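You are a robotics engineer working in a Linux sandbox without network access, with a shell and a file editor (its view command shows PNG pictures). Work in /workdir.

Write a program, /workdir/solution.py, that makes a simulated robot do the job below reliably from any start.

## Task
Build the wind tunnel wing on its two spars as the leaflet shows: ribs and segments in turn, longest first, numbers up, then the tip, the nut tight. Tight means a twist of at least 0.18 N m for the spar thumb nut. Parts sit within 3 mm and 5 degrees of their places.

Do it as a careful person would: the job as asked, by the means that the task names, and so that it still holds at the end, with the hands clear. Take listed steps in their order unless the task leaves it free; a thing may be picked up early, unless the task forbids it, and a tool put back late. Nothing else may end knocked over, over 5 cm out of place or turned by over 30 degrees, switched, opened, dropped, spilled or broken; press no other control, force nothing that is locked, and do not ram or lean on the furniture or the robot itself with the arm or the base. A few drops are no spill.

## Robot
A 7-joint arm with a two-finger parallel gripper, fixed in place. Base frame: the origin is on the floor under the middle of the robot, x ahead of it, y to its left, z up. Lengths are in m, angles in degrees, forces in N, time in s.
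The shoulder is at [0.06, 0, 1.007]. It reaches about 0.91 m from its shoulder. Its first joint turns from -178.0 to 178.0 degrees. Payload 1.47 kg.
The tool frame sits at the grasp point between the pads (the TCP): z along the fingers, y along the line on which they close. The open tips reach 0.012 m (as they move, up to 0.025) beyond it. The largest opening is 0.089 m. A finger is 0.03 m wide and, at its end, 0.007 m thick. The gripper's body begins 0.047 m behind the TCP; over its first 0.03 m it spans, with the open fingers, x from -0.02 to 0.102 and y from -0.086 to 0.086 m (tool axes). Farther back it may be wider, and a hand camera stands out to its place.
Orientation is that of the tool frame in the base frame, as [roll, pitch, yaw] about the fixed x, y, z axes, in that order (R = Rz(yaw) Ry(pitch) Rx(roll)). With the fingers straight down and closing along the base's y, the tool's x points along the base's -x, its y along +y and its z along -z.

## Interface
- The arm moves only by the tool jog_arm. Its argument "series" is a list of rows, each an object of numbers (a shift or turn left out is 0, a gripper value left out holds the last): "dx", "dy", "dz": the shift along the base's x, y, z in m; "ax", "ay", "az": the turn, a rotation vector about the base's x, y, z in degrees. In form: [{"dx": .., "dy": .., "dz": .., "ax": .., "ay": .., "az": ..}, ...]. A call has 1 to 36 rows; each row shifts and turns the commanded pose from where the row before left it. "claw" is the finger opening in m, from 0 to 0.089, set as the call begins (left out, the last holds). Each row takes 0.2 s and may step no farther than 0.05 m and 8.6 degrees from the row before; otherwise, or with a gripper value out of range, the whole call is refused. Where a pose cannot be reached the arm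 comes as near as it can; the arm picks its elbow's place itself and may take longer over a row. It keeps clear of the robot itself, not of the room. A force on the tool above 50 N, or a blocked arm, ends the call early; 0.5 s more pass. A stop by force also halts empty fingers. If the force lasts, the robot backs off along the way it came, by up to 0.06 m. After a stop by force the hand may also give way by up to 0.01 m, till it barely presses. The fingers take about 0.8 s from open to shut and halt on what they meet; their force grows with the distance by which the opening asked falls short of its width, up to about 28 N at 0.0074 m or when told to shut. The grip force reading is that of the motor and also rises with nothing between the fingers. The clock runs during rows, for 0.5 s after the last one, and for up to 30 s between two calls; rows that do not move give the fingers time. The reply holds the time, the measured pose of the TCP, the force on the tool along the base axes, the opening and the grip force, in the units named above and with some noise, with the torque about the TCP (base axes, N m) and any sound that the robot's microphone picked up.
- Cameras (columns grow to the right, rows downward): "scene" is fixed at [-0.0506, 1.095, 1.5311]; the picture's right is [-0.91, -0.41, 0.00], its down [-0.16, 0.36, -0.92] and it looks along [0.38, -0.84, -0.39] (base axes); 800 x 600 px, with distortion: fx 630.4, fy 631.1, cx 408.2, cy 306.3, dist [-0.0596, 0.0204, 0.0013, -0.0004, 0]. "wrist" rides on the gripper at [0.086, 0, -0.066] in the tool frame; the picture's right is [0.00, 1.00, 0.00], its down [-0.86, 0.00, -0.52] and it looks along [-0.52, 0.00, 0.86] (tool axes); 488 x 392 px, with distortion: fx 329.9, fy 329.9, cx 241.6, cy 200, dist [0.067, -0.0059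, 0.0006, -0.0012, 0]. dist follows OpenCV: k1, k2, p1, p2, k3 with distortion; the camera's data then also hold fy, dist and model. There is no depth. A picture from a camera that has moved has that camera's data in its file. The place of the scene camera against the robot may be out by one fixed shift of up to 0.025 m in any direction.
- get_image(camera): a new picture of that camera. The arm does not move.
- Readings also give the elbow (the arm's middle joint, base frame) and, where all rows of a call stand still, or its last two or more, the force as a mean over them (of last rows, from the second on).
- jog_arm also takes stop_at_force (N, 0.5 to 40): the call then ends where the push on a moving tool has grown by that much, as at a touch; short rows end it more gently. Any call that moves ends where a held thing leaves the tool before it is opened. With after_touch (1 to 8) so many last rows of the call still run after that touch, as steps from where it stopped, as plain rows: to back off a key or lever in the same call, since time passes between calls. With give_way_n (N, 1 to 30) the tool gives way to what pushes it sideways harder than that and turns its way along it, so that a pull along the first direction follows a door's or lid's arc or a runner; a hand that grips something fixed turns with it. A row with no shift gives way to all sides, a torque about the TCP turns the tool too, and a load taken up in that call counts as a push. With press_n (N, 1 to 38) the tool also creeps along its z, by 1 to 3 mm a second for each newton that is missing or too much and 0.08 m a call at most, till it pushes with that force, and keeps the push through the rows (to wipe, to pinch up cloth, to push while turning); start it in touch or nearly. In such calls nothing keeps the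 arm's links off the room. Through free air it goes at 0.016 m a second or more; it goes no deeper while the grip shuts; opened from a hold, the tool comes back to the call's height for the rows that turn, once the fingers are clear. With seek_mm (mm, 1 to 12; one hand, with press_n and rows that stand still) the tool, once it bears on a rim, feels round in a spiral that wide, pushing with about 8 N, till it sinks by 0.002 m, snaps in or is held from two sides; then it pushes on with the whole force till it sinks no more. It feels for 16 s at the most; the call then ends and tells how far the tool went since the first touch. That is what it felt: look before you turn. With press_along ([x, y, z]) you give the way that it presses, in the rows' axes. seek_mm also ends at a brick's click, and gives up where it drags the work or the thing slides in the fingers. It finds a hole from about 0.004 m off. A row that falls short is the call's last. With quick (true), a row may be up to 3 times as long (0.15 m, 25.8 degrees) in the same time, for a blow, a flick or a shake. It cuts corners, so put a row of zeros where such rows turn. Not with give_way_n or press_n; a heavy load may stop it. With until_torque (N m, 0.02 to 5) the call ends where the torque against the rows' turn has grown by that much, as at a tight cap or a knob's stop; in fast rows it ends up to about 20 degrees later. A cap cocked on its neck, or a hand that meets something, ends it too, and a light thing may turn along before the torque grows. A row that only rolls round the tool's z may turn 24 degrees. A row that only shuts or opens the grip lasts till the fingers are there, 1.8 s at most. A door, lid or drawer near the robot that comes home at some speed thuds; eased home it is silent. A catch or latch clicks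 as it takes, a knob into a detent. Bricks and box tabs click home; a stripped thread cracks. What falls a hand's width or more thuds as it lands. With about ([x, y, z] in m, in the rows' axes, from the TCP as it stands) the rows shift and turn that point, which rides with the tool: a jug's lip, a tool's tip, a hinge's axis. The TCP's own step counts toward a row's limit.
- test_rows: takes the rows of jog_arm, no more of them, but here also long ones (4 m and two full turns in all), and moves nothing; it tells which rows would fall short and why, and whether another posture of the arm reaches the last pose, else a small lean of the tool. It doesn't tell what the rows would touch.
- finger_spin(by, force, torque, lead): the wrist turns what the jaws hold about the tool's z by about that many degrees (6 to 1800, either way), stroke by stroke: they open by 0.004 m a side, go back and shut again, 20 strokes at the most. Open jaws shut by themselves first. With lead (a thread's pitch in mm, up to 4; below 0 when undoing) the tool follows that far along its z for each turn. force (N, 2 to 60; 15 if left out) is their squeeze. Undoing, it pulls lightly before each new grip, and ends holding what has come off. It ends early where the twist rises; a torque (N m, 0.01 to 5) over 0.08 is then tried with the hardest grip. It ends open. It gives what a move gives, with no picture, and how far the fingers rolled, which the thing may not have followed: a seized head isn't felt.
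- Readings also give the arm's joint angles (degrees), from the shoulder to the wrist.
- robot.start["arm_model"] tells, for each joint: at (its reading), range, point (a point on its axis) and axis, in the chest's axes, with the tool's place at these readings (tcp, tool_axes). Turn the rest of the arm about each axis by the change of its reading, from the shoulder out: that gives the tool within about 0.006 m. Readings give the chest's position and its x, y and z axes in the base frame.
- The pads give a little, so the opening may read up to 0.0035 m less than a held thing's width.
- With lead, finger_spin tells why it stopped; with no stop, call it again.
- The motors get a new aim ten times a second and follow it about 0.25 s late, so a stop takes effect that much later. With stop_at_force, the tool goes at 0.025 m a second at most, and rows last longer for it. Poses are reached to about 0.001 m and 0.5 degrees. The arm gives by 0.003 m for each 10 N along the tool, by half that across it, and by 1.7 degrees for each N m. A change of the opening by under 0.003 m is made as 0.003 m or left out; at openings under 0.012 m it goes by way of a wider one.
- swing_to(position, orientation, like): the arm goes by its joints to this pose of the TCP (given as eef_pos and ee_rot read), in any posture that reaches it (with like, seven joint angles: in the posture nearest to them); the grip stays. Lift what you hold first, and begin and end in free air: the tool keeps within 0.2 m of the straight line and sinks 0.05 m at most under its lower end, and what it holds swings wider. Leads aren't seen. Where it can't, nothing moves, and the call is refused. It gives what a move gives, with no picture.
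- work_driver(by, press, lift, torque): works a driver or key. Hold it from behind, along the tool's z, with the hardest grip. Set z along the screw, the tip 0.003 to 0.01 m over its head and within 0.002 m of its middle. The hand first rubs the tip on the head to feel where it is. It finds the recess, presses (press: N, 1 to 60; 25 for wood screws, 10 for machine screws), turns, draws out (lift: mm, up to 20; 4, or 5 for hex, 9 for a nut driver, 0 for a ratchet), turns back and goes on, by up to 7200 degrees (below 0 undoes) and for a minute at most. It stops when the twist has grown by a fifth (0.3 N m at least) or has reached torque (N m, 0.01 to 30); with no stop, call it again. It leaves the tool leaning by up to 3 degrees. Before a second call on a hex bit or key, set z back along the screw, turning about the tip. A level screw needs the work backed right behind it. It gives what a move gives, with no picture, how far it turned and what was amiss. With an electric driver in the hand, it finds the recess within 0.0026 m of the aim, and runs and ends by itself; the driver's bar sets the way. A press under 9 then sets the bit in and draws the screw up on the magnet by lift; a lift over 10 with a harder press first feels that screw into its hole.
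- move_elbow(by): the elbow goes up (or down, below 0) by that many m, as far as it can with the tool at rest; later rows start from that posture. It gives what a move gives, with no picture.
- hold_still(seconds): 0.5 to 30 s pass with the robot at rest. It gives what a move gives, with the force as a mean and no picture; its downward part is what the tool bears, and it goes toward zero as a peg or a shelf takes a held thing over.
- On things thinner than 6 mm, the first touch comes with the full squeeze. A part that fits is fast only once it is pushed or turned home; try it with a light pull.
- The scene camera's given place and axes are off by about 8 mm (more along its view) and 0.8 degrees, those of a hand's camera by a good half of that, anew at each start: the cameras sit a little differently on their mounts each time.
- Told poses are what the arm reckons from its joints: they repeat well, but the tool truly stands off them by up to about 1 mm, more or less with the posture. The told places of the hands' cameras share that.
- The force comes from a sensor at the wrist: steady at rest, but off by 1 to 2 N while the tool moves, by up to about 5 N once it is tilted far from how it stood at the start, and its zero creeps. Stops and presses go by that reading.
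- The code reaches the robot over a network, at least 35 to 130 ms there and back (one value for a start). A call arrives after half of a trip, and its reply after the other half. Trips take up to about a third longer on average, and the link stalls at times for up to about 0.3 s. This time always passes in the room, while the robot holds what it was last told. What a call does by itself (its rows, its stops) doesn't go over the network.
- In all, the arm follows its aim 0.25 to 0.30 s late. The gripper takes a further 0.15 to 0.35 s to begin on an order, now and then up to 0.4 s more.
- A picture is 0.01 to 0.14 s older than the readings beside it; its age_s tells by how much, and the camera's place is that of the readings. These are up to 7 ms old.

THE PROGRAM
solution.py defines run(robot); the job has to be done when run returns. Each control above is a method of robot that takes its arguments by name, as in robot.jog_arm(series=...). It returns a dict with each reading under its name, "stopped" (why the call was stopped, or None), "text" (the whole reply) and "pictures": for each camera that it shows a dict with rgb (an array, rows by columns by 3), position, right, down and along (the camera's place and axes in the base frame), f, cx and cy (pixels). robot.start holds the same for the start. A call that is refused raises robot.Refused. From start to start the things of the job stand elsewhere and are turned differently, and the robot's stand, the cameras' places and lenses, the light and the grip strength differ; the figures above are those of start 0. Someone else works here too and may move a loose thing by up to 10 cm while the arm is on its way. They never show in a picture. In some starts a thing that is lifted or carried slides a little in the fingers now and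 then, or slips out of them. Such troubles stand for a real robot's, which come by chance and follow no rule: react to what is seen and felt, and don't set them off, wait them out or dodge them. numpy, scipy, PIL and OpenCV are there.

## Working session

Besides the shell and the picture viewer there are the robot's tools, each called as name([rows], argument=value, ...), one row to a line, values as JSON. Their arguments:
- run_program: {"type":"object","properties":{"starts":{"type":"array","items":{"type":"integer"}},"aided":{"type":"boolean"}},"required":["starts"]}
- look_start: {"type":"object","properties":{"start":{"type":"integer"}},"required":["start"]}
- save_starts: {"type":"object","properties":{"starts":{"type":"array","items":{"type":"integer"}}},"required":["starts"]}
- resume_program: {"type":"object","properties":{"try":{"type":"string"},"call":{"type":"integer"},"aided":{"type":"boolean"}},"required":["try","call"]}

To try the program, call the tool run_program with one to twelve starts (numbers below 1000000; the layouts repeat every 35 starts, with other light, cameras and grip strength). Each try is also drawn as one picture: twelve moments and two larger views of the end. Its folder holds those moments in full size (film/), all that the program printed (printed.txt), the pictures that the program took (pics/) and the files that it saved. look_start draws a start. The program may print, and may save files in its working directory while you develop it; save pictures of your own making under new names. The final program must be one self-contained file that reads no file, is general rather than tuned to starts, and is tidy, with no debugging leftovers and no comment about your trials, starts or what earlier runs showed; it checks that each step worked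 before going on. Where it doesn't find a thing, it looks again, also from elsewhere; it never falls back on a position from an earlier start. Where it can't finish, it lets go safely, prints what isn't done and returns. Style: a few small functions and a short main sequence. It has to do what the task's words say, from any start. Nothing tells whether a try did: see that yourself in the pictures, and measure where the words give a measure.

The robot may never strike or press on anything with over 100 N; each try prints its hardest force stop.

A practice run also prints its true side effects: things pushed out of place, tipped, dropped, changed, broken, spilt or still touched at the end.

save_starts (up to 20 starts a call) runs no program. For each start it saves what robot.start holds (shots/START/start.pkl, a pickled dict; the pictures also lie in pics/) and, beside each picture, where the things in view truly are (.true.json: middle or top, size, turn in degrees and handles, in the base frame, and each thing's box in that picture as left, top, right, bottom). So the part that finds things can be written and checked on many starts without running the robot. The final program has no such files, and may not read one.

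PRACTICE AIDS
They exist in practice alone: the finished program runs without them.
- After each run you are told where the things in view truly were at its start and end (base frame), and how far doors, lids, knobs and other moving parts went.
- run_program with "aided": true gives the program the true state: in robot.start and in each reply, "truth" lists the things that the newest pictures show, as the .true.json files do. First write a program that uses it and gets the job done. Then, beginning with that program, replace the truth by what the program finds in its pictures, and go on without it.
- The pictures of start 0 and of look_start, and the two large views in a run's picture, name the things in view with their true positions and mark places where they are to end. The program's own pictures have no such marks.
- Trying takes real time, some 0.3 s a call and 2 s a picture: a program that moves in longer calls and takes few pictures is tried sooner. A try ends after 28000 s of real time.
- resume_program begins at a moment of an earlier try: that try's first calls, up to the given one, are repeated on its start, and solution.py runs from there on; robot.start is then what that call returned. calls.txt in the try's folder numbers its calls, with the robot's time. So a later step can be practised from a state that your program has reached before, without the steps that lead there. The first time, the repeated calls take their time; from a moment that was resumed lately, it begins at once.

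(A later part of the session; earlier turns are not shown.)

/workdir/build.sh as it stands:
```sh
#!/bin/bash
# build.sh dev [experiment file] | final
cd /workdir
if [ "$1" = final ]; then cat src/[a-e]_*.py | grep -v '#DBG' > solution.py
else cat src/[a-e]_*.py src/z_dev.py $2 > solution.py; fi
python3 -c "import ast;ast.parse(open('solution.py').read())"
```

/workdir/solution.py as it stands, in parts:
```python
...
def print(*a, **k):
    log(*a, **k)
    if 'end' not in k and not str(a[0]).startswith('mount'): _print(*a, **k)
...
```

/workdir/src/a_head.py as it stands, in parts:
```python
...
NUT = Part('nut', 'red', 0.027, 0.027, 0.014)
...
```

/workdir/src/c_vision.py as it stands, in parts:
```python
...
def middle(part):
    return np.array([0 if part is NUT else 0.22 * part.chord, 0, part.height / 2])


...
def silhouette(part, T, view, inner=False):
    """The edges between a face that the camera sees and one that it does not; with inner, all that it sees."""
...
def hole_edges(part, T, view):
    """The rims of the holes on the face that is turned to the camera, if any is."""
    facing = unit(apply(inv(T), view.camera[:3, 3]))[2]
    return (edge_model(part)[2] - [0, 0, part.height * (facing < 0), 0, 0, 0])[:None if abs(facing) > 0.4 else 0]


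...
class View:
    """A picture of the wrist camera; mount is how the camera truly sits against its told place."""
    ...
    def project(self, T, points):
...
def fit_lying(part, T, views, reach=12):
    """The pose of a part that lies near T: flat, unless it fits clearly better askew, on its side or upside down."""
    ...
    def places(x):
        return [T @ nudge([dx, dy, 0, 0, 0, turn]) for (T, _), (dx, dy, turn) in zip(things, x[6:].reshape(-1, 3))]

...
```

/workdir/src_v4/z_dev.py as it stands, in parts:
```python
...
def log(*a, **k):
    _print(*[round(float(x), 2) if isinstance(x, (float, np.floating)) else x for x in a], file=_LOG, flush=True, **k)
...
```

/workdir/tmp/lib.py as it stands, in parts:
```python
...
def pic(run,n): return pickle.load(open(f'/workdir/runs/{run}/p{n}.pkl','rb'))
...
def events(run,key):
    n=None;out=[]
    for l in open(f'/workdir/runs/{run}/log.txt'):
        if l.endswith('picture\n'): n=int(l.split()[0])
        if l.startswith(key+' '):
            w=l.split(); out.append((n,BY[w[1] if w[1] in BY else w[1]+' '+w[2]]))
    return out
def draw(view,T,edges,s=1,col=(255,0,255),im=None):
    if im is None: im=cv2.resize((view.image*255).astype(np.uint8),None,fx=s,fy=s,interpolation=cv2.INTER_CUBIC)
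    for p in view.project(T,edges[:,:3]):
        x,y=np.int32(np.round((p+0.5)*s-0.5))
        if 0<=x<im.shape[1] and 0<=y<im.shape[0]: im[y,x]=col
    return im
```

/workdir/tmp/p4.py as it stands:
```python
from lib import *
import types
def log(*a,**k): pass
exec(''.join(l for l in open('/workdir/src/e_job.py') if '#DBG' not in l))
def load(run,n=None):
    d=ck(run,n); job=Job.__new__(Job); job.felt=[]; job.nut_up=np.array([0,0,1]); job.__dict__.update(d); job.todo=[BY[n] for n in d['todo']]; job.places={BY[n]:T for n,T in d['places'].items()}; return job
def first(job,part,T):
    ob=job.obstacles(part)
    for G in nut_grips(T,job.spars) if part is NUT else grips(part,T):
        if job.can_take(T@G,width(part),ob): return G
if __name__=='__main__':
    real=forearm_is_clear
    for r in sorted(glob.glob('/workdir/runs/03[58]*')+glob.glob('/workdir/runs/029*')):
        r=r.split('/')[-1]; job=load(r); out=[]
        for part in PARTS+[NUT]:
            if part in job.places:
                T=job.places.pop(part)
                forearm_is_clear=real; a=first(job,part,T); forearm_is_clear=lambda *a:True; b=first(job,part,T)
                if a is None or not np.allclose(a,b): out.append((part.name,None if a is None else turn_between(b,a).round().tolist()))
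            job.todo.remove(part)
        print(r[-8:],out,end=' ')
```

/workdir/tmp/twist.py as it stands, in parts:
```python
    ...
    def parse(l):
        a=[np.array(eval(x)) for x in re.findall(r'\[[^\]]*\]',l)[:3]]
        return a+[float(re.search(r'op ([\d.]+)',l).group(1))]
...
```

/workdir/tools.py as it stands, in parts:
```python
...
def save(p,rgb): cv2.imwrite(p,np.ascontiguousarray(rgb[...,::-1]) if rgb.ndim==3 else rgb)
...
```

View /workdir/tmp/num.png

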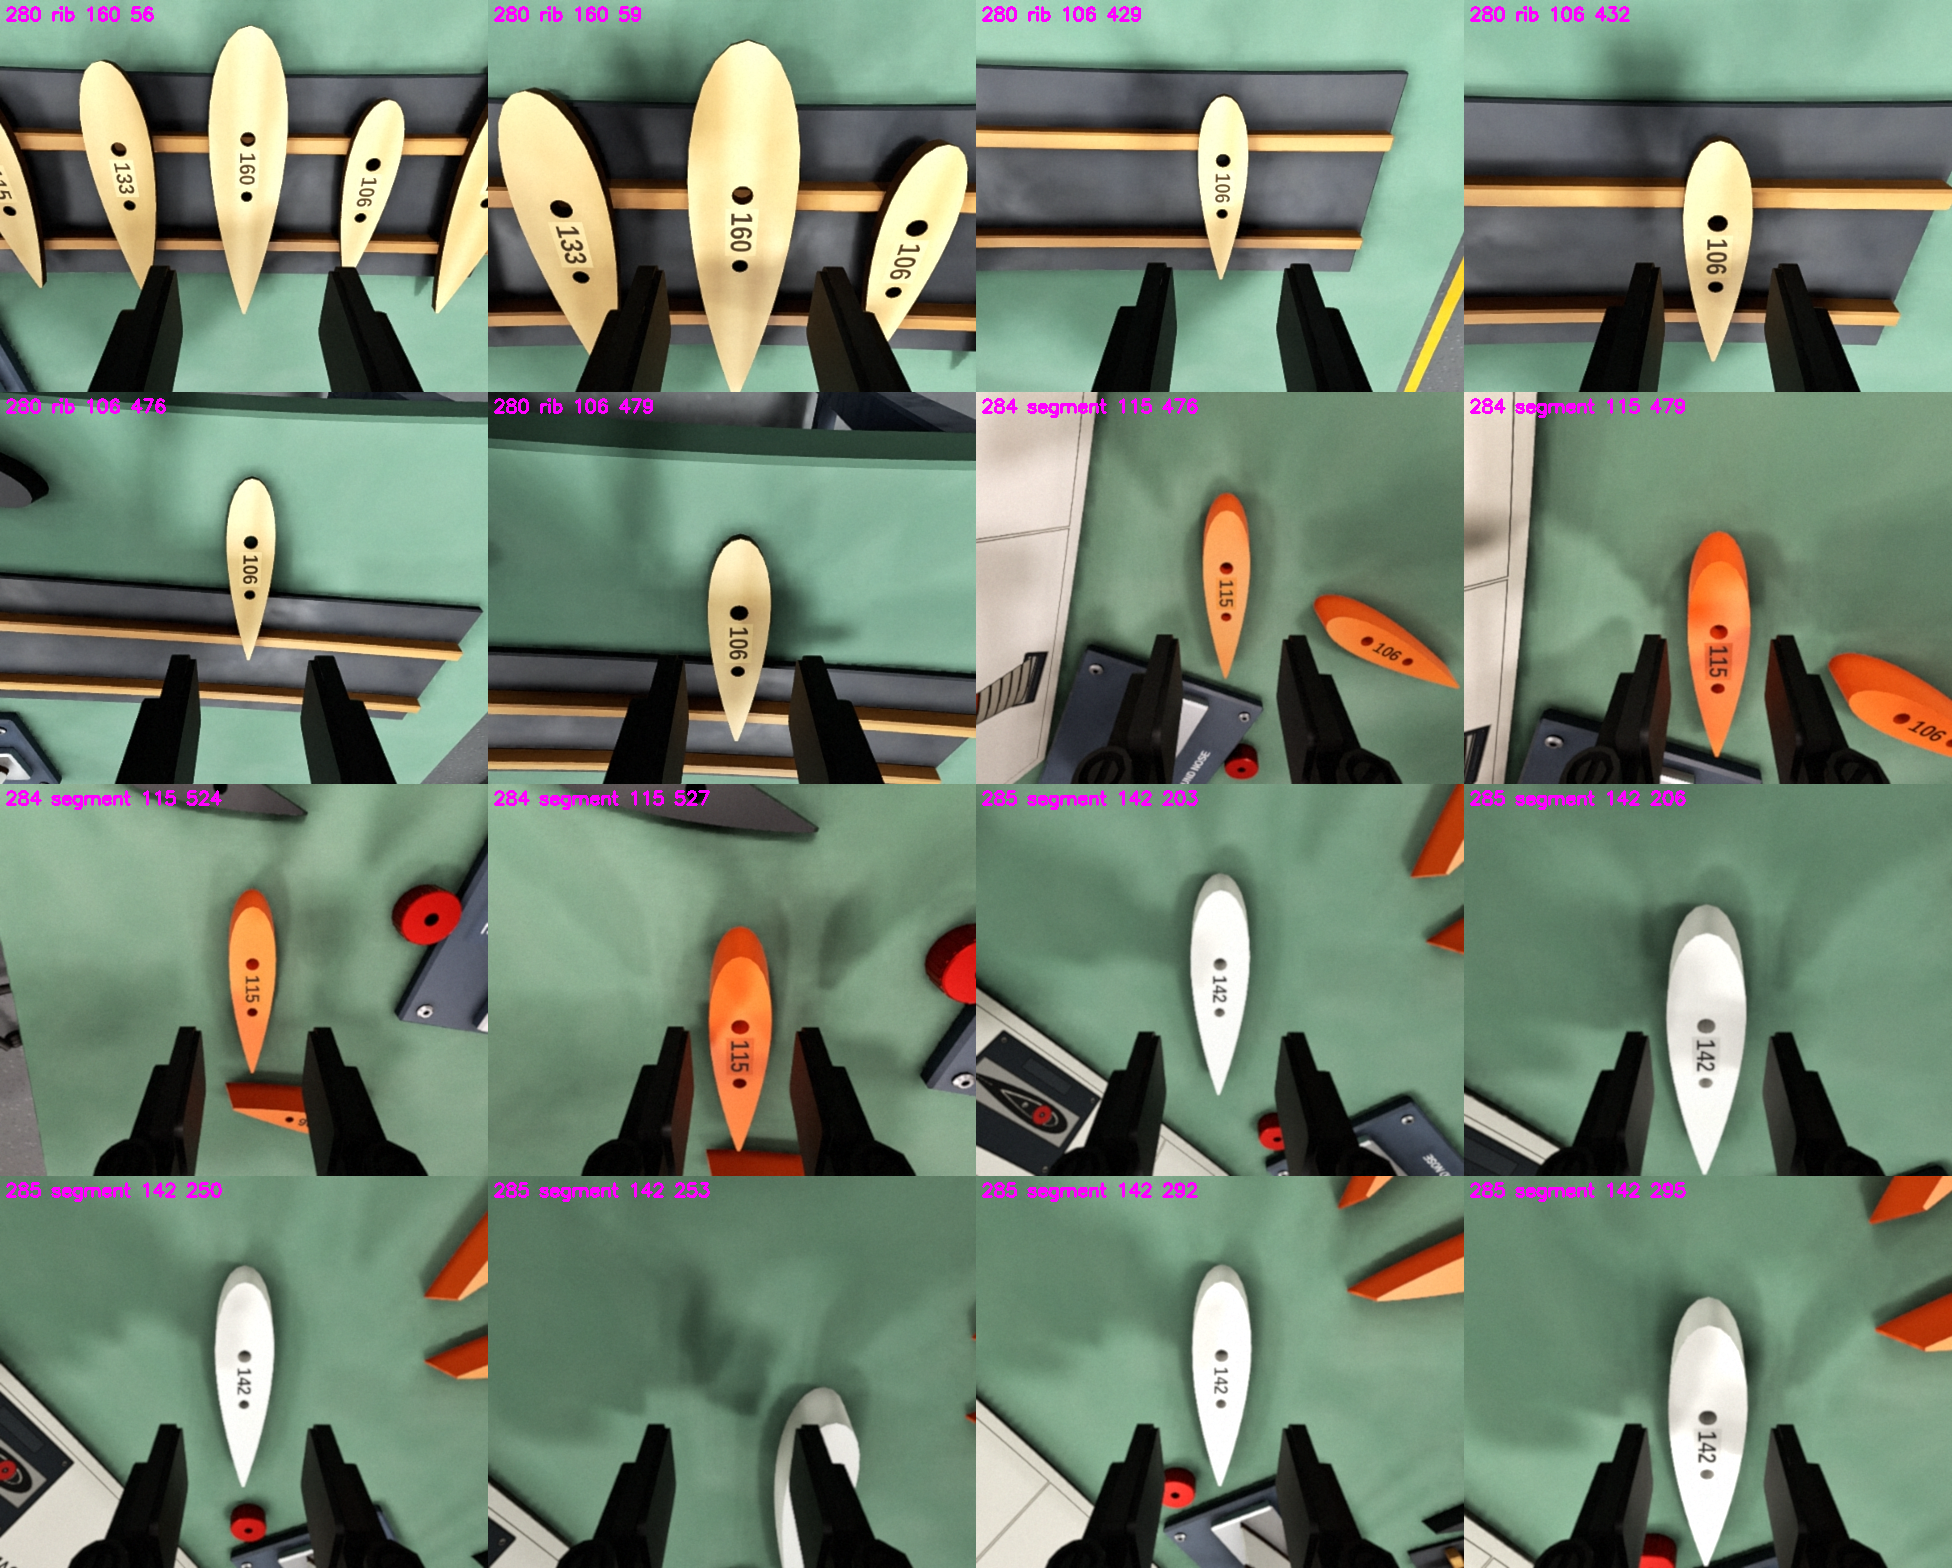

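```bash
cd /workdir && ls tmp/x_*; for f in $(ls -t tmp/x_stage*.py | head -3); do echo "# $f"; cat $f; done; ls runs/042_start280/ck*; grep -a -n 'CHECKPOINT' runs/042_start280/log.txt | head -3
```

```text
tmp/x_beside.py
tmp/x_nut.py
tmp/x_res.py
tmp/x_stage.py
tmp/x_stage2.py
tmp/x_stage3.py
# tmp/x_stage3.py

def experiment(robot):
    global righting_turns
    job = restore(robot, '/workdir/runs/031_start215/ck248.pkl'); by = {p.name: p for p in PARTS + [NUT]}
    real = righting_turns
    def recover(part):
        for _ in range(3):
            try:
                job.pick(part); print('picked', part.name); job.put_back(part); return
            except Failed as e:
                print('recover', part.name, e); job.put_back(part)
    recover(NUT)
    checkpoint(job)
    for part in PARTS + [NUT]: job.fit_on(part)
    job.rise()
# tmp/x_stage2.py

def experiment(robot):
    global righting_turns
    job = restore(robot, '/workdir/runs/031_start215/ck248.pkl'); by = {p.name: p for p in PARTS + [NUT]}
    real = righting_turns
    def recover(part):
        for _ in range(3):
            try:
                job.pick(part); print('picked', part.name); job.put_back(part); return
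            except Failed as e:
                print('recover', part.name, e); job.put_back(part)
    recover(NUT)
    for name in 'segment 151', 'rib 160':
        righting_turns = lambda T: [120 * T[:3, 1], -120 * T[:3, 1]]; part = by[name]
        for _ in range(3):
            try:
                job.set_right(part, job.locate(part)); break
            except Failed as e:
                print('stage', name, e); job.put_back(part)
        job.places.pop(part, None); righting_turns = real
        try:
            T = job.locate(part); job.places[part] = T
            print('staged', name, T[:3, 3].round(3), T[:3, 2].round(2))
        except Failed as e: print('stage', name, e)
        checkpoint(job)
        recover(part)
# tmp/x_stage.py

def experiment(robot):
    global righting_turns
    job = Job(robot); job.prepare(); checkpoint(job); by = {p.name: p for p in PARTS + [NUT]}
    real = righting_turns
    for name, turns in [('segment 160', lambda T: [88 * T[:3, 0], -88 * T[:3, 0]]), ('nut', lambda T: [90 * T[:3, 1], 90 * T[:3, 0], -90 * T[:3, 1], -90 * T[:3, 0]]),
                        ('segment 151', lambda T: [120 * T[:3, 1], -120 * T[:3, 1]]), ('rib 160', lambda T: [120 * T[:3, 1], -120 * T[:3, 1]])]:
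        righting_turns = turns; part = by[name]
        try:
            job.set_right(part, job.locate(part))
        except Failed as e:
            print('stage', name, e); job.put_back(part)
        job.places.pop(part, None)
        try:
            T = job.locate(part); job.places[part] = T
            print('staged', name, T[:3, 3].round(3), T[:3, 2].round(2))
        except Failed as e: print('stage', name, e)
    checkpoint(job)
runs/042_start280/ck114.pkl
runs/042_start280/ck148.pkl
runs/042_start280/ck179.pkl
runs/042_start280/ck210.pkl
runs/042_start280/ck238.pkl
runs/042_start280/ck266.pkl
runs/042_start280/ck299.pkl
runs/042_start280/ck330.pkl
runs/042_start280/ck365.pkl
runs/042_start280/ck393.pkl
runs/042_start280/ck424.pkl
runs/042_start280/ck502.pkl
runs/042_start280/ck51.pkl
runs/042_start280/ck546.pkl
runs/042_start280/ck573.pkl
runs/042_start280/ck599.pkl
runs/042_start280/ck83.pkl
runs/042_start280/ck863.pkl
56:CHECKPOINT 51
101:CHECKPOINT 83
144:CHECKPOINT 114
```

```bash
cd /workdir && ls runs | grep start215; for r in $(ls runs | grep start215); do echo "== $r"; cat runs/$r/printed.txt | cut -c1-160 | head -14; done; grep -n 'shows_number' -r src* | head
```

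```text
029_start215
030_start215
031_start215
032_start215
033_start215
034_start215
== 029_start215
segment 115: it did not get over the spars
segment 115: no grip reaches it
segment 115: no grip reaches it
segment 115: no grip reaches it
segment 115: no grip reaches it
segment 115: no grip reaches it
segment 115: no grip reaches it
segment 115: no grip reaches it
Stopped: segment 115 could not be put on. Not done: segment 115, rib 106, segment 106, tip, nut.
== 030_start215
stage segment 160 the grip did not hold
staged segment 160 [ 0.497 -0.095  0.73 ] [-0. -0.  1.]
staged nut [0.725 0.265 0.743] [ 0.51 -0.86 -0.01]
stage segment 151 it was lost or held up on the way
staged segment 151 [ 0.561 -0.328  0.73 ] [-0.  0.  1.]
stage rib 160 it was lost or held up on the way
staged rib 160 [0.569 0.305 0.749] [0.25 0.05 0.97]
== 031_start215
staged segment 160 [0.739 0.298 0.73 ] [-0. -0.  1.]
staged nut [ 0.56  -0.077  0.743] [-0.5  -0.87 -0.01]
stage segment 151 the grip did not hold
staged segment 151 [ 0.558 -0.343  0.73 ] [-0.  0.  1.]
stage rib 160 the grip did not hold
staged rib 160 [0.503 0.325 0.744] [ 0. -0.  1.]
== 032_start215
recover nut it does not lie as it seemed to
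recover nut it does not lie as it seemed to
recover nut it does not lie as it seemed to
staged segment 151 [ 0.631 -0.376  0.749] [-0.   -0.02 -1.  ]
picked segment 151
staged rib 160 [0.647 0.263 0.73 ] [0.03 0.01 1.  ]
picked rib 160
== 033_start215
picked nut
== 034_start215
segment 115: the grip did not hold
segment 115: the grip did not hold
src/c_vision.py:237:def shows_number(part, T, view):
src/e_job.py:137:        if part in PARTS[1::2] and T[2, 2] > 0.85 and not shows_number(part, T, view):
src_v4/c_vision.py:231:def shows_number(part, T, view):
src_v4/e_job.py:128:        if part in PARTS[1::2] and T[2, 2] > 0.85 and not shows_number(part, T, view):
```

```bash
cd /workdir && ./ev.sh 032_start215 'rib 160' | cut -c1-500; cd tmp; cat > num.py <<'E'
from lib import *
from PIL import Image
ims=[]
for run,names in (('032_start215',['rib 160','segment 151']),):
    for n,p in events(run,'seen'):
        if p.name in names:
            im=pic(run,n)[0]['rgb'].copy(); cv2.putText(im,f'{run[-3:]} {p.name} {n}',(5,20),0,0.6,(255,0,255),2); ims.append(im)
while len(ims)%4: ims.append(ims[0]*0)
Image.fromarray(np.vstack([np.hstack(ims[i:i+4]) for i in range(0,len(ims),4)])).save('num.png')
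E
python3 num.py
```

```text
rib 160 [1 -60 0] 34|s0.96|s0.92 !410: thud <survey>|staged rib 160 [0.647 0.263 0.73] [0.03 0.01 1]|ck443
rib 160 [-1 2 0] -98|s0.97|s0.86|picked rib 160
```

View /workdir/tmp/num.png

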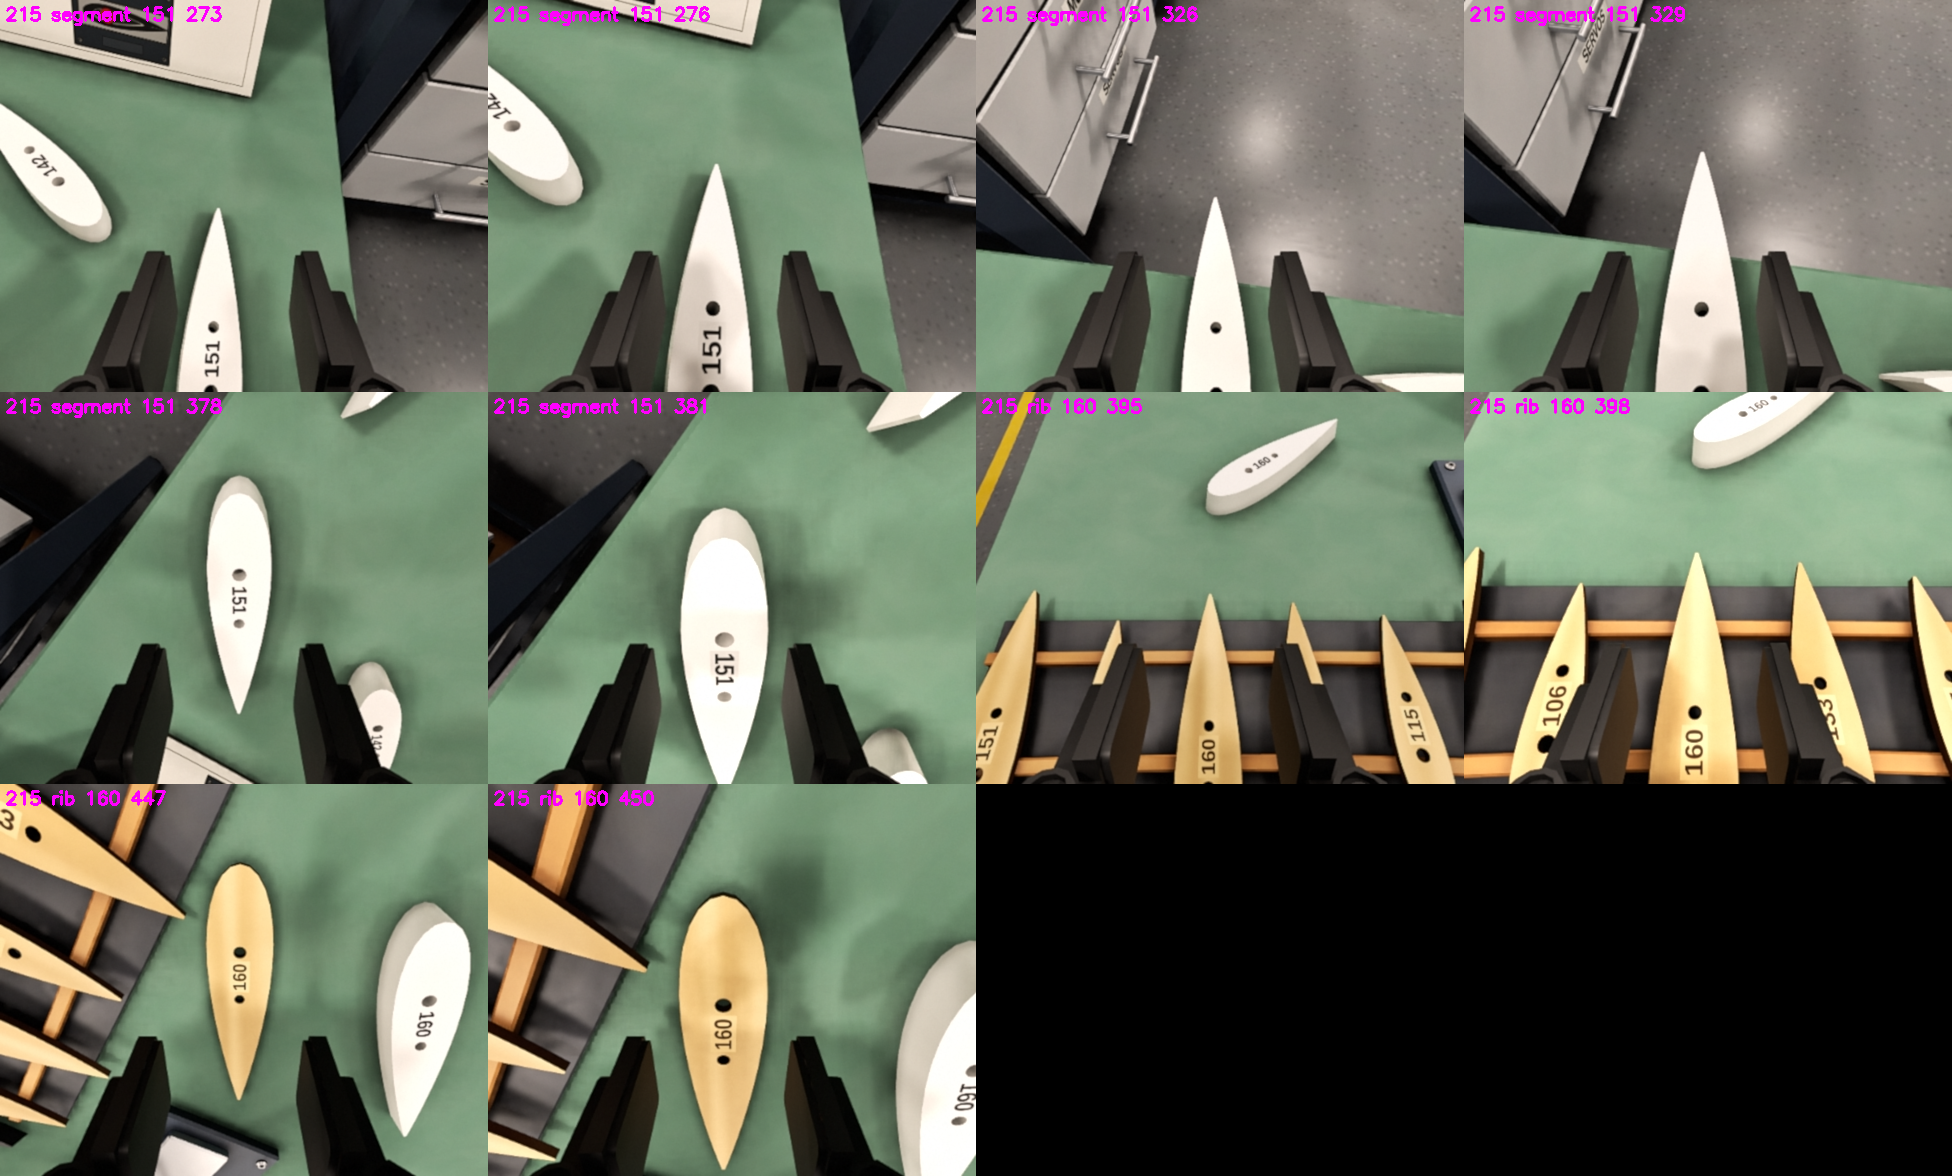

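```bash
cd /workdir && rm -rf src_v5 && cp -r src src_v5 && ./build.sh final && wc solution.py && (python3 -m pyflakes solution.py || true); python3 - <<'E'
import ast,re,collections
src=open('/workdir/solution.py').read(); t=ast.parse(src)
names=collections.Counter(n.id for n in ast.walk(t) if isinstance(n,ast.Name) and isinstance(n.ctx,ast.Load))
attrs=collections.Counter(n.attr for n in ast.walk(t) if isinstance(n,ast.Attribute) and isinstance(n.ctx,ast.Load))
for n in ast.walk(t):
    if isinstance(n,(ast.FunctionDef,ast.ClassDef)) and not names[n.name]+attrs[n.name]: print('unused def',n.name)
    if isinstance(n,(ast.Import,ast.ImportFrom)):
        for a in n.names:
            if not names[(a.asname or a.name)]: print('unused import',a.name)
    if isinstance(n,ast.Attribute) and isinstance(n.ctx,ast.Store) and not attrs[n.attr]: print('unused attr',n.attr)
for n in t.body:
    if isinstance(n,ast.Assign):
        for x in ast.walk(n.targets[0]):
            if isinstance(x,ast.Name) and not names[x.id]: print('unused const',x.id)
for f in ast.walk(t):
    if isinstance(f,ast.FunctionDef):
        ld={n.id for n in ast.walk(f) if isinstance(n,ast.Name) and isinstance(n.ctx,ast.Load)}
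        st={n.id for n in ast.walk(f) if isinstance(n,ast.Name) and isinstance(n.ctx,ast.Store)}|{a.arg for a in f.args.args}
        u=st-ld-{'_','self'}
        if u: print('unused local',f.name,u)
        if f.end_lineno-f.lineno>20: print('long',f.name,f.end_lineno-f.lineno)
print('max line',max(map(len,src.split('\n'))), sum(len(l)>120 for l in src.split('\n')))
print(re.findall(r'.*\b(?:log|checkpoint|open|pickle|truth)\(.*',src))
E
grep -n 'print(' solution.py; awk 'length>120 {print FILENAME":"FNR": "length}' src/[a-e]_*.py | wc -l
```

```text
 1099  7081 54137 solution.py
unused def run
unused def __init__
unused def __init__
unused def __init__
long fit 26
long find_parts 22
long slip_on 23
max line 134 23
[]
783:                print(f'Looking again: {trouble}.')
1086:                print(f'{part.name}: {trouble}')
1099:        print(f'Stopped: {trouble}. Not done: {", ".join(part.name for part in job.todo)}.')
29
python3.13: No module named pyflakes
```

```bash
cd /workdir && cp solution.py tmp/before_tidy.py && awk 'length>120 && !/#DBG/ {print FILENAME":"FNR": "$0}' src/[a-e]_*.py
```

```text
src/b_arm.py:83:         rows = [dict(zip(('dx', 'dy', 'dz', 'ax', 'ay', 'az'), row)) for row in np.diff(rounded, axis=0, prepend=0).tolist()]
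src/c_vision.py:153:     """Lay model edges on those in the pictures. scene(x) lists (view, pose, edges); x starts at 0, give or take spreads.
src/c_vision.py:261:         hits += visible * cv2.remap(np.float32(view.masks[colour]), pixels.reshape(*visible.shape, 2), None, cv2.INTER_LINEAR)
src/c_vision.py:267:     """Poses and their scores, the best first, where the shape is filled with the colour and its surroundings are not."""
src/c_vision.py:302:             spots += [(part, T, score, showing(part, T, views)[:jointly]) for T, score in found if showing(part, T, views)]
src/c_vision.py:346:     """Points on the face of the leaflet, which leans back from its foot, and the cells of the grid that it leaves free."""
src/d_plan.py:35:     """The nut on the front spar, turned so that the camera of the hand that holds it points angle off the outward line."""
src/d_plan.py:42:     return [pose(yaw=bearing(T) - heading(T[:, 0]) + yaw) @ G for G in slanted for yaw in (0, 45, -45, 90, -90, 135, -135)
src/d_plan.py:73:     return is_clear(pose(wrist[:3, 3], bearing(wrist)), np.array([[[-0.3, -0.11, -0.1], [-0.02, 0.11, 0.1]]]), obstacles)
src/d_plan.py:77:     return all(reach_left(T) > REACH_MARGIN and is_clear(T, boxes, obstacles) and forearm_is_clear(T, obstacles) for T in path)
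src/d_plan.py:82:     return has_room(path, hand_boxes(width(part)), obstacles) and all(is_clear(T @ inv(G), load[None], obstacles) for T in path)
src/d_plan.py:93:     """Grip, gap and turn for all ways to move a part that lies badly, first those with little slant and a short drop."""
src/e_job.py:9:     return [hand_pose(SHOULDER_JOINT + apply(pose(yaw=b + offset), (radius, 0, 0.093)), b + offset + 90 * side, -15, -10 * side)
src/e_job.py:98:         places = {**self.places, **{part: lifted_to(self.spars, seat_of(part)) for part in PARTS if part not in self.todo}}
src/e_job.py:161:             self.felt.append(apply(arm.pose, list(product([0], (-gap / 2 - 0.008, gap / 2 + 0.008), (0.012, 0.018, 0.024)))))
src/e_job.py:194:             for tool in sorted(tools, key=lambda tool: abs(tool[:2, 2] @ unit(cell) - 0.15) + abs(wrist_roll(tool)) / 600):
src/e_job.py:203:         G, gap, turn = next((hold for hold in handholds(part, T) if self.can_take(T @ hold[0], hold[1], obstacles)), [None] * 3)
src/e_job.py:238:         return next((T for T in spots if can_carry([lifted_to(T, z) @ G for z in np.linspace(0.81, HOVER, 5)], part, G, obstacles)),
src/e_job.py:271:         poses = [lifted_to(self.spars, z + pivot) @ pose(roll=roll) @ shifted(G, z=-pivot) for roll in np.arange(0, 12, 0.25)]
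src/e_job.py:277:         self.arm.move(*[axis @ pose(radius * s * np.array([np.cos(19 * s), np.sin(19 * s), 0]), 1200 * radius * np.sin(4 * np.pi * s))
src/e_job.py:284:         if not (arm.move(lifted_to(arm.goal, hover[2, 3]), hover) and arm.move(self.on_spars(part, G, SPAR_TOP + 0.003), step=0.006)):
src/e_job.py:366:         """Turn the nut in small steps until it is well tight or the fingers begin to slip. Returns the twist it bore."""
src/e_job.py:395:         arcs = ([nut_frame(self.spars, G, max(THREAD - THREAD_PITCH * (2 * STROKE * n + turn) / 360, seat_of(NUT)), STROKE - turn) @ G
```

```bash
cd /workdir && python3 - <<'E'
import glob,numpy as np,collections
D=collections.defaultdict(list)
for f in sorted(glob.glob('runs/0[34][0-9]_*/log.txt')+glob.glob('runs/029*/log.txt')):
    for l in open(f,errors='ignore'):
        if l.startswith('seated '):
            w=l.split(); 
            try: v=list(map(float,w[-4:]))
            except: continue
            D[' '.join(w[1:-4])].append(v)
for k,v in D.items():
    v=np.array(v); print(f'{k:12s} n{len(v)} dz {v[:,0].min():.1f} {np.median(v[:,0]):.1f} {v[:,0].max():.1f} sd {v[:,0].std():.1f} share min {v[:,1].min():.2f} own min {np.sort(v[:,2])[:3]} below max {np.sort(v[:,3])[-3:]} margin {np.sort(v[:,2]-v[:,3])[:3].round(2)}')
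E
python3 - <<'E'
import glob,numpy as np,collections,re
S=collections.defaultdict(list)
for f in sorted(glob.glob('/workdir/runs/03[5-9]_*/log.txt')+glob.glob('/workdir/runs/04*/log.txt')):
    for l in open(f,errors='ignore'):
        if l.startswith('held '):
            w=l.split(); S['held '+(w[1] if w[1] in('tip','nut') else w[1])].append(float(w[-1]))
        m=re.match(r'seen (\w+).*?\] \S+ (\S+) \[(.*)\]',l)
        if m:
            S['seen '+m[1]].append(float(m[2]))
            if m[3] and float(m[2])>0.55: S['rival '+m[1]].append(float(m[2])-max(map(float,m[3].split())))
        if l.startswith('spars'): S['spars'].append(float(l.split()[-1]))
for k,v in sorted(S.items()): print(k,len(v),np.sort(v)[:14].round(2))
E
```

```text
rib 160      n42 dz -13.9 -0.2 13.2 sd 4.7 share min 0.19 own min [0.61 0.61 0.66] below max [0.13 0.16 0.18] margin [0.43 0.48 0.55]
segment 160  n42 dz -11.7 0.5 12.4 sd 3.8 share min 0.37 own min [0.68 0.68 0.71] below max [0. 0. 0.] margin [0.68 0.68 0.71]
rib 151      n42 dz -12.9 -0.7 6.1 sd 4.0 share min 0.29 own min [0.68 0.68 0.68] below max [0.   0.   0.03] margin [0.65 0.68 0.68]
segment 151  n42 dz -17.5 0.5 13.3 sd 5.2 share min 0.29 own min [0.44 0.5  0.68] below max [0.   0.   0.03] margin [0.44 0.5  0.68]
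rib 142      n42 dz -3.3 1.4 5.6 sd 1.7 share min 0.36 own min [0.66 0.68 0.71] below max [0.   0.16 0.26] margin [0.4  0.66 0.68]
segment 142  n42 dz -18.7 -1.2 4.8 sd 4.5 share min 0.28 own min [0.68 0.68 0.68] below max [0.   0.   0.39] margin [0.35 0.68 0.68]
rib 133      n42 dz -10.1 0.6 18.7 sd 5.1 share min 0.34 own min [0.66 0.68 0.68] below max [0.05 0.05 0.11] margin [0.6  0.66 0.66]
segment 133  n42 dz -10.4 -0.5 14.3 sd 4.5 share min 0.34 own min [0.66 0.68 0.68] below max [0. 0. 0.] margin [0.66 0.68 0.68]
rib 124      n42 dz -9.1 0.1 3.3 sd 2.0 share min 0.34 own min [0.82 0.84 0.84] below max [0.   0.03 0.05] margin [0.77 0.84 0.84]
segment 124  n42 dz -7.6 0.3 2.7 sd 2.1 share min 0.41 own min [0.68 0.71 0.71] below max [0.   0.   0.03] margin [0.68 0.68 0.71]
rib 115      n42 dz -4.1 0.5 2.0 sd 1.2 share min 0.38 own min [0.66 0.68 0.68] below max [0.08 0.11 0.42] margin [0.26 0.55 0.63]
segment 115  n41 dz -7.3 0.4 1.9 sd 1.5 share min 0.43 own min [0.74 0.76 0.76] below max [0.05 0.08 0.45] margin [0.37 0.74 0.76]
rib 106      n40 dz -8.0 -0.2 1.1 sd 1.4 share min 0.47 own min [0.45 0.71 0.71] below max [0.24 0.24 0.37] margin [0.4  0.47 0.52]
segment 106  n39 dz -7.3 0.0 1.6 sd 1.6 share min 0.39 own min [0.71 0.79 0.87] below max [0.   0.03 0.32] margin [0.68 0.71 0.79]
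tip          n38 dz -2.9 -1.4 0.2 sd 0.7 share min 0.71 own min [1. 1. 1.] below max [0. 0. 0.] margin [1. 1. 1.]
nut          n37 dz -2.5 -1.0 0.2 sd 0.7 share min 0.54 own min [0.06 0.35 0.47] below max [1. 1. 1.] margin [-0.94 -0.65 -0.24]
held nut 34 [0.63 0.67 0.7  0.71 0.73 0.74 0.74 0.74 0.75 0.75 0.75 0.76 0.76 0.77]
held rib 217 [0.69 0.7  0.72 0.73 0.73 0.74 0.74 0.75 0.76 0.77 0.77 0.77 0.77 0.77]
held segment 219 [0.58 0.59 0.61 0.61 0.72 0.83 0.84 0.84 0.84 0.84 0.84 0.85 0.85 0.86]
held tip 30 [0.68 0.68 0.71 0.72 0.75 0.75 0.76 0.76 0.76 0.77 0.78 0.79 0.79 0.81]
rival rib 376 [0.4  0.42 0.42 0.43 0.43 0.44 0.44 0.44 0.45 0.45 0.45 0.46 0.46 0.46]
rival segment 368 [-0.05  0.    0.02  0.03  0.04  0.04  0.06  0.1   0.1   0.11  0.2   0.32
  0.37  0.38]
seen nut 89 [0.54 0.57 0.66 0.68 0.69 0.74 0.75 0.76 0.76 0.76 0.76 0.76 0.76 0.76]
seen rib 448 [0.76 0.76 0.76 0.78 0.78 0.79 0.79 0.8  0.8  0.8  0.8  0.8  0.8  0.81]
seen segment 523 [0.06 0.06 0.09 0.1  0.11 0.11 0.14 0.14 0.14 0.16 0.75 0.75 0.76 0.76]
seen tip 100 [0.14 0.22 0.27 0.63 0.66 0.66 0.66 0.67 0.67 0.68 0.68 0.68 0.68 0.68]
spars 31 [0.75 0.77 0.78 0.78 0.78 0.78 0.79 0.79 0.8  0.8  0.8  0.8  0.8  0.8 ]
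```

```bash
cd /workdir && python3 - <<'E'
import glob,numpy as np,collections,re
for f in sorted(glob.glob('/workdir/runs/03[5-9]_*/log.txt')+glob.glob('/workdir/runs/04*/log.txt')):
    n=None;g=None
    for l in open(f,errors='ignore'):
        if l.endswith('picture\n'): n=l.split()[0]
        if 'GRIP' in l: g=l[l.index('GRIP'):].strip()
        m=re.match(r'seen (\w+).*?\] \S+ (\S+) \[(.*)\]',l)
        if m and m[3] and float(m[2])>0.55 and float(m[2])-max(map(float,m[3].split()))<0.3: print(f.split('/')[-2],n,l.strip(),'|',g)
        if l.startswith('held segment') and float(l.split()[-1])<0.75: print(f.split('/')[-2],n,l.strip(),'|',g)
        if l.startswith('seen nut') and float(l.split()[-2])<0.7: print(f.split('/')[-2],n,l.strip(),'|',g)
E
```

```text
035_start254 335 held segment 124 [-3.2 -0.2  0.1] [-0.8 -3.2  0.5] 0.59 | GRIP segment 124 [-0. -0. -0.] 12
035_start255 615 seen segment 115 [ 0.6359 -0.1289  0.7447] -125.51 0.82 [0.82] | GRIP segment 115 [-11. -15.   0.] -68
035_start255 618 seen segment 115 [ 0.636  -0.1287  0.7444] -125.54 0.86 [0.82] | GRIP segment 115 [-11. -15.   0.] -68
035_start255 666 seen segment 115 [0.7716 0.1437 0.7452] 136.86 0.95 [0.91] | GRIP segment 115 [-20.  -9.  -2.] 54
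035_start255 669 seen segment 115 [0.7712 0.1436 0.7445] 136.77 0.95 [0.92] | GRIP segment 115 [-20.  -9.  -2.] 54
035_start255 713 seen segment 115 [0.5847 0.2945 0.7618] -160.53 0.93 [0.82] | GRIP segment 115 [17.  6. -0.] 9
035_start255 716 seen segment 115 [0.5849 0.2944 0.763 ] -160.66 0.95 [0.85] | GRIP segment 115 [17.  6. -0.] 9
035_start258 352 held segment 124 [-2.7 -0.1 -2.2] [-0.3 -4.   0.4] 0.61 | GRIP segment 124 [-0. -0. -0.] 4
035_start258 391 held segment 124 [-2.6 -0.2 -0.3] [-0.3 -3.7  1.1] 0.61 | GRIP segment 124 [ 0.  0. -0.] 4
035_start258 430 held segment 124 [-2.3 -0.2  0.4] [-0.6 -4.6  1. ] 0.58 | GRIP segment 124 [ 0.  0. -0.] 4
038_start265 240 seen segment 151 [ 0.5217 -0.2674  0.7476] 174.08 0.84 [0.82] | GRIP segment 151 [-18.   2.   0.] -24
038_start265 243 seen segment 151 [ 0.5216 -0.2674  0.7477] 174.15 0.87 [0.77] | GRIP segment 151 [-18.   2.   0.] -24
038_start265 939 seen nut [ 0.5697 -0.0385  0.73  ] -0.36 0.68 [] | GRIP nut [ -2. -24.  -0.] 0
038_start277 418 seen segment 115 [ 0.7212 -0.1294  0.7439] -152.27 0.75 [0.8] | GRIP segment 115 [16.  8.  0.] 139
038_start277 457 seen segment 115 [ 0.7221 -0.1296  0.7415] -152.92 0.86 [0.8] | GRIP segment 115 [16.  8. -0.] -41
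038_start277 460 seen segment 115 [ 0.7218 -0.1298  0.7417] -152.95 0.9 [0.7] | GRIP segment 115 [16.  8. -0.] -41
041_start265 1026 seen nut [ 0.5516 -0.2346  0.73  ] 0.0 0.69 [] | GRIP nut [ 45. -22.  -0.] -92
041_start265 1078 seen nut [ 0.5324 -0.2811  0.7427] -44.07 0.66 [] | GRIP nut [-15.  14.   0.] -76
042_start284 642 seen nut [ 0.5236 -0.1964  0.73  ] 0.01 0.54 [] | GRIP nut [-11. -25.  -0.] 0
042_start284 684 seen nut [ 0.5237 -0.1964  0.73  ] 0.05 0.57 [] | GRIP nut [-11. -25.  -0.] 0
042_start289 459 held segment 106 [0.  0.5 1.3] [0.4 0.2 0.2] 0.72 | GRIP segment 106 [ 0. -7.  0.] 17
```

```bash
cd /workdir && ./ev.sh 042_start284 '^nut' | cut -c1-260; cd tmp; cat > nv.py <<'E'
from p4 import *
from PIL import Image
run='042_start284'; job=load(run); ims=[]
for n in (642,684,687):
    v=View(pic(run,n)[0],job.close_mount); T=job.places[NUT]
    T,s=fit_lying(NUT,T,[v]); print(n,T[:3,3],s)
    e=np.r_[silhouette(NUT,T,v),hole_edges(NUT,T,v)]
    c=v.project(T,[middle(NUT)])[0]; x,y=np.int32(c*5)
    a=draw(v,T,e[:0],5); b=draw(v,T,e,5,(0,255,255))
    ims.append(np.vstack([a[y-270:y+270,x-270:x+270],b[y-270:y+270,x-270:x+270]]))
Image.fromarray(np.hstack(ims)).save('nv.png')
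E
python3 nv.py
```

```text
nut [-11 -25 -0] 0|s0.89|askew [-1.2 4 0]|s0.54|nut: it is no longer where it was <survey>
nut [-11 -25 -0] 0|s0.87|askew [2.5 2.4 -0.1]|s0.57|held [-0.2 -0.2 -0.2] [-0.8 0 -0] 0.71|y[0.7 -0.7]|thread at 946.9|ck699 2 5 -3 0 4 8 6 1 0 -5 0 2 2 3 -1 -1 -3 -6 -4 2 -4 -6 -7 -2 -3 0 2 -2 !930:5: torque grew by amount asked; commanded po 3 -18s -19s -24s
642 [ 0.5236 -0.1964  0.73  ] 0.5254531107241094
684 [ 0.5237 -0.1964  0.73  ] 0.5706205948449922Traceback (most recent call last):
  File "/workdir/tmp/nv.py", line 5, in <module>
    v=View(pic(run,n)[0],job.close_mount); T=job.places[NUT]
           ~~~^^^^^^^
  File "/workdir/tmp/lib.py", line 5, in pic
    def pic(run,n): return pickle.load(open(f'/workdir/runs/{run}/p{n}.pkl','rb'))
                                       ~~~~^^^^^^^^^^^^^^^^^^^^^^^^^^^^^^^^^^^^^^
FileNotFoundError: [Errno 2] No such file or directory: '/workdir/runs/042_start284/p687.pkl'
```

View /workdir/tmp/nv.png

```text
The path /workdir/tmp/nv.png does not exist. Please provide a valid path.
```

```bash
cd /workdir/tmp && sed -i 's/(642,684,687)/(639,642,684)/' nv.py && python3 nv.py
```

```text
639 [ 0.522  -0.1964  0.726 ] 0.8892942505435109
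642 [ 0.5236 -0.1964  0.73  ] 0.5254531107241094
684 [ 0.5237 -0.1964  0.73  ] 0.5706205948449922
```

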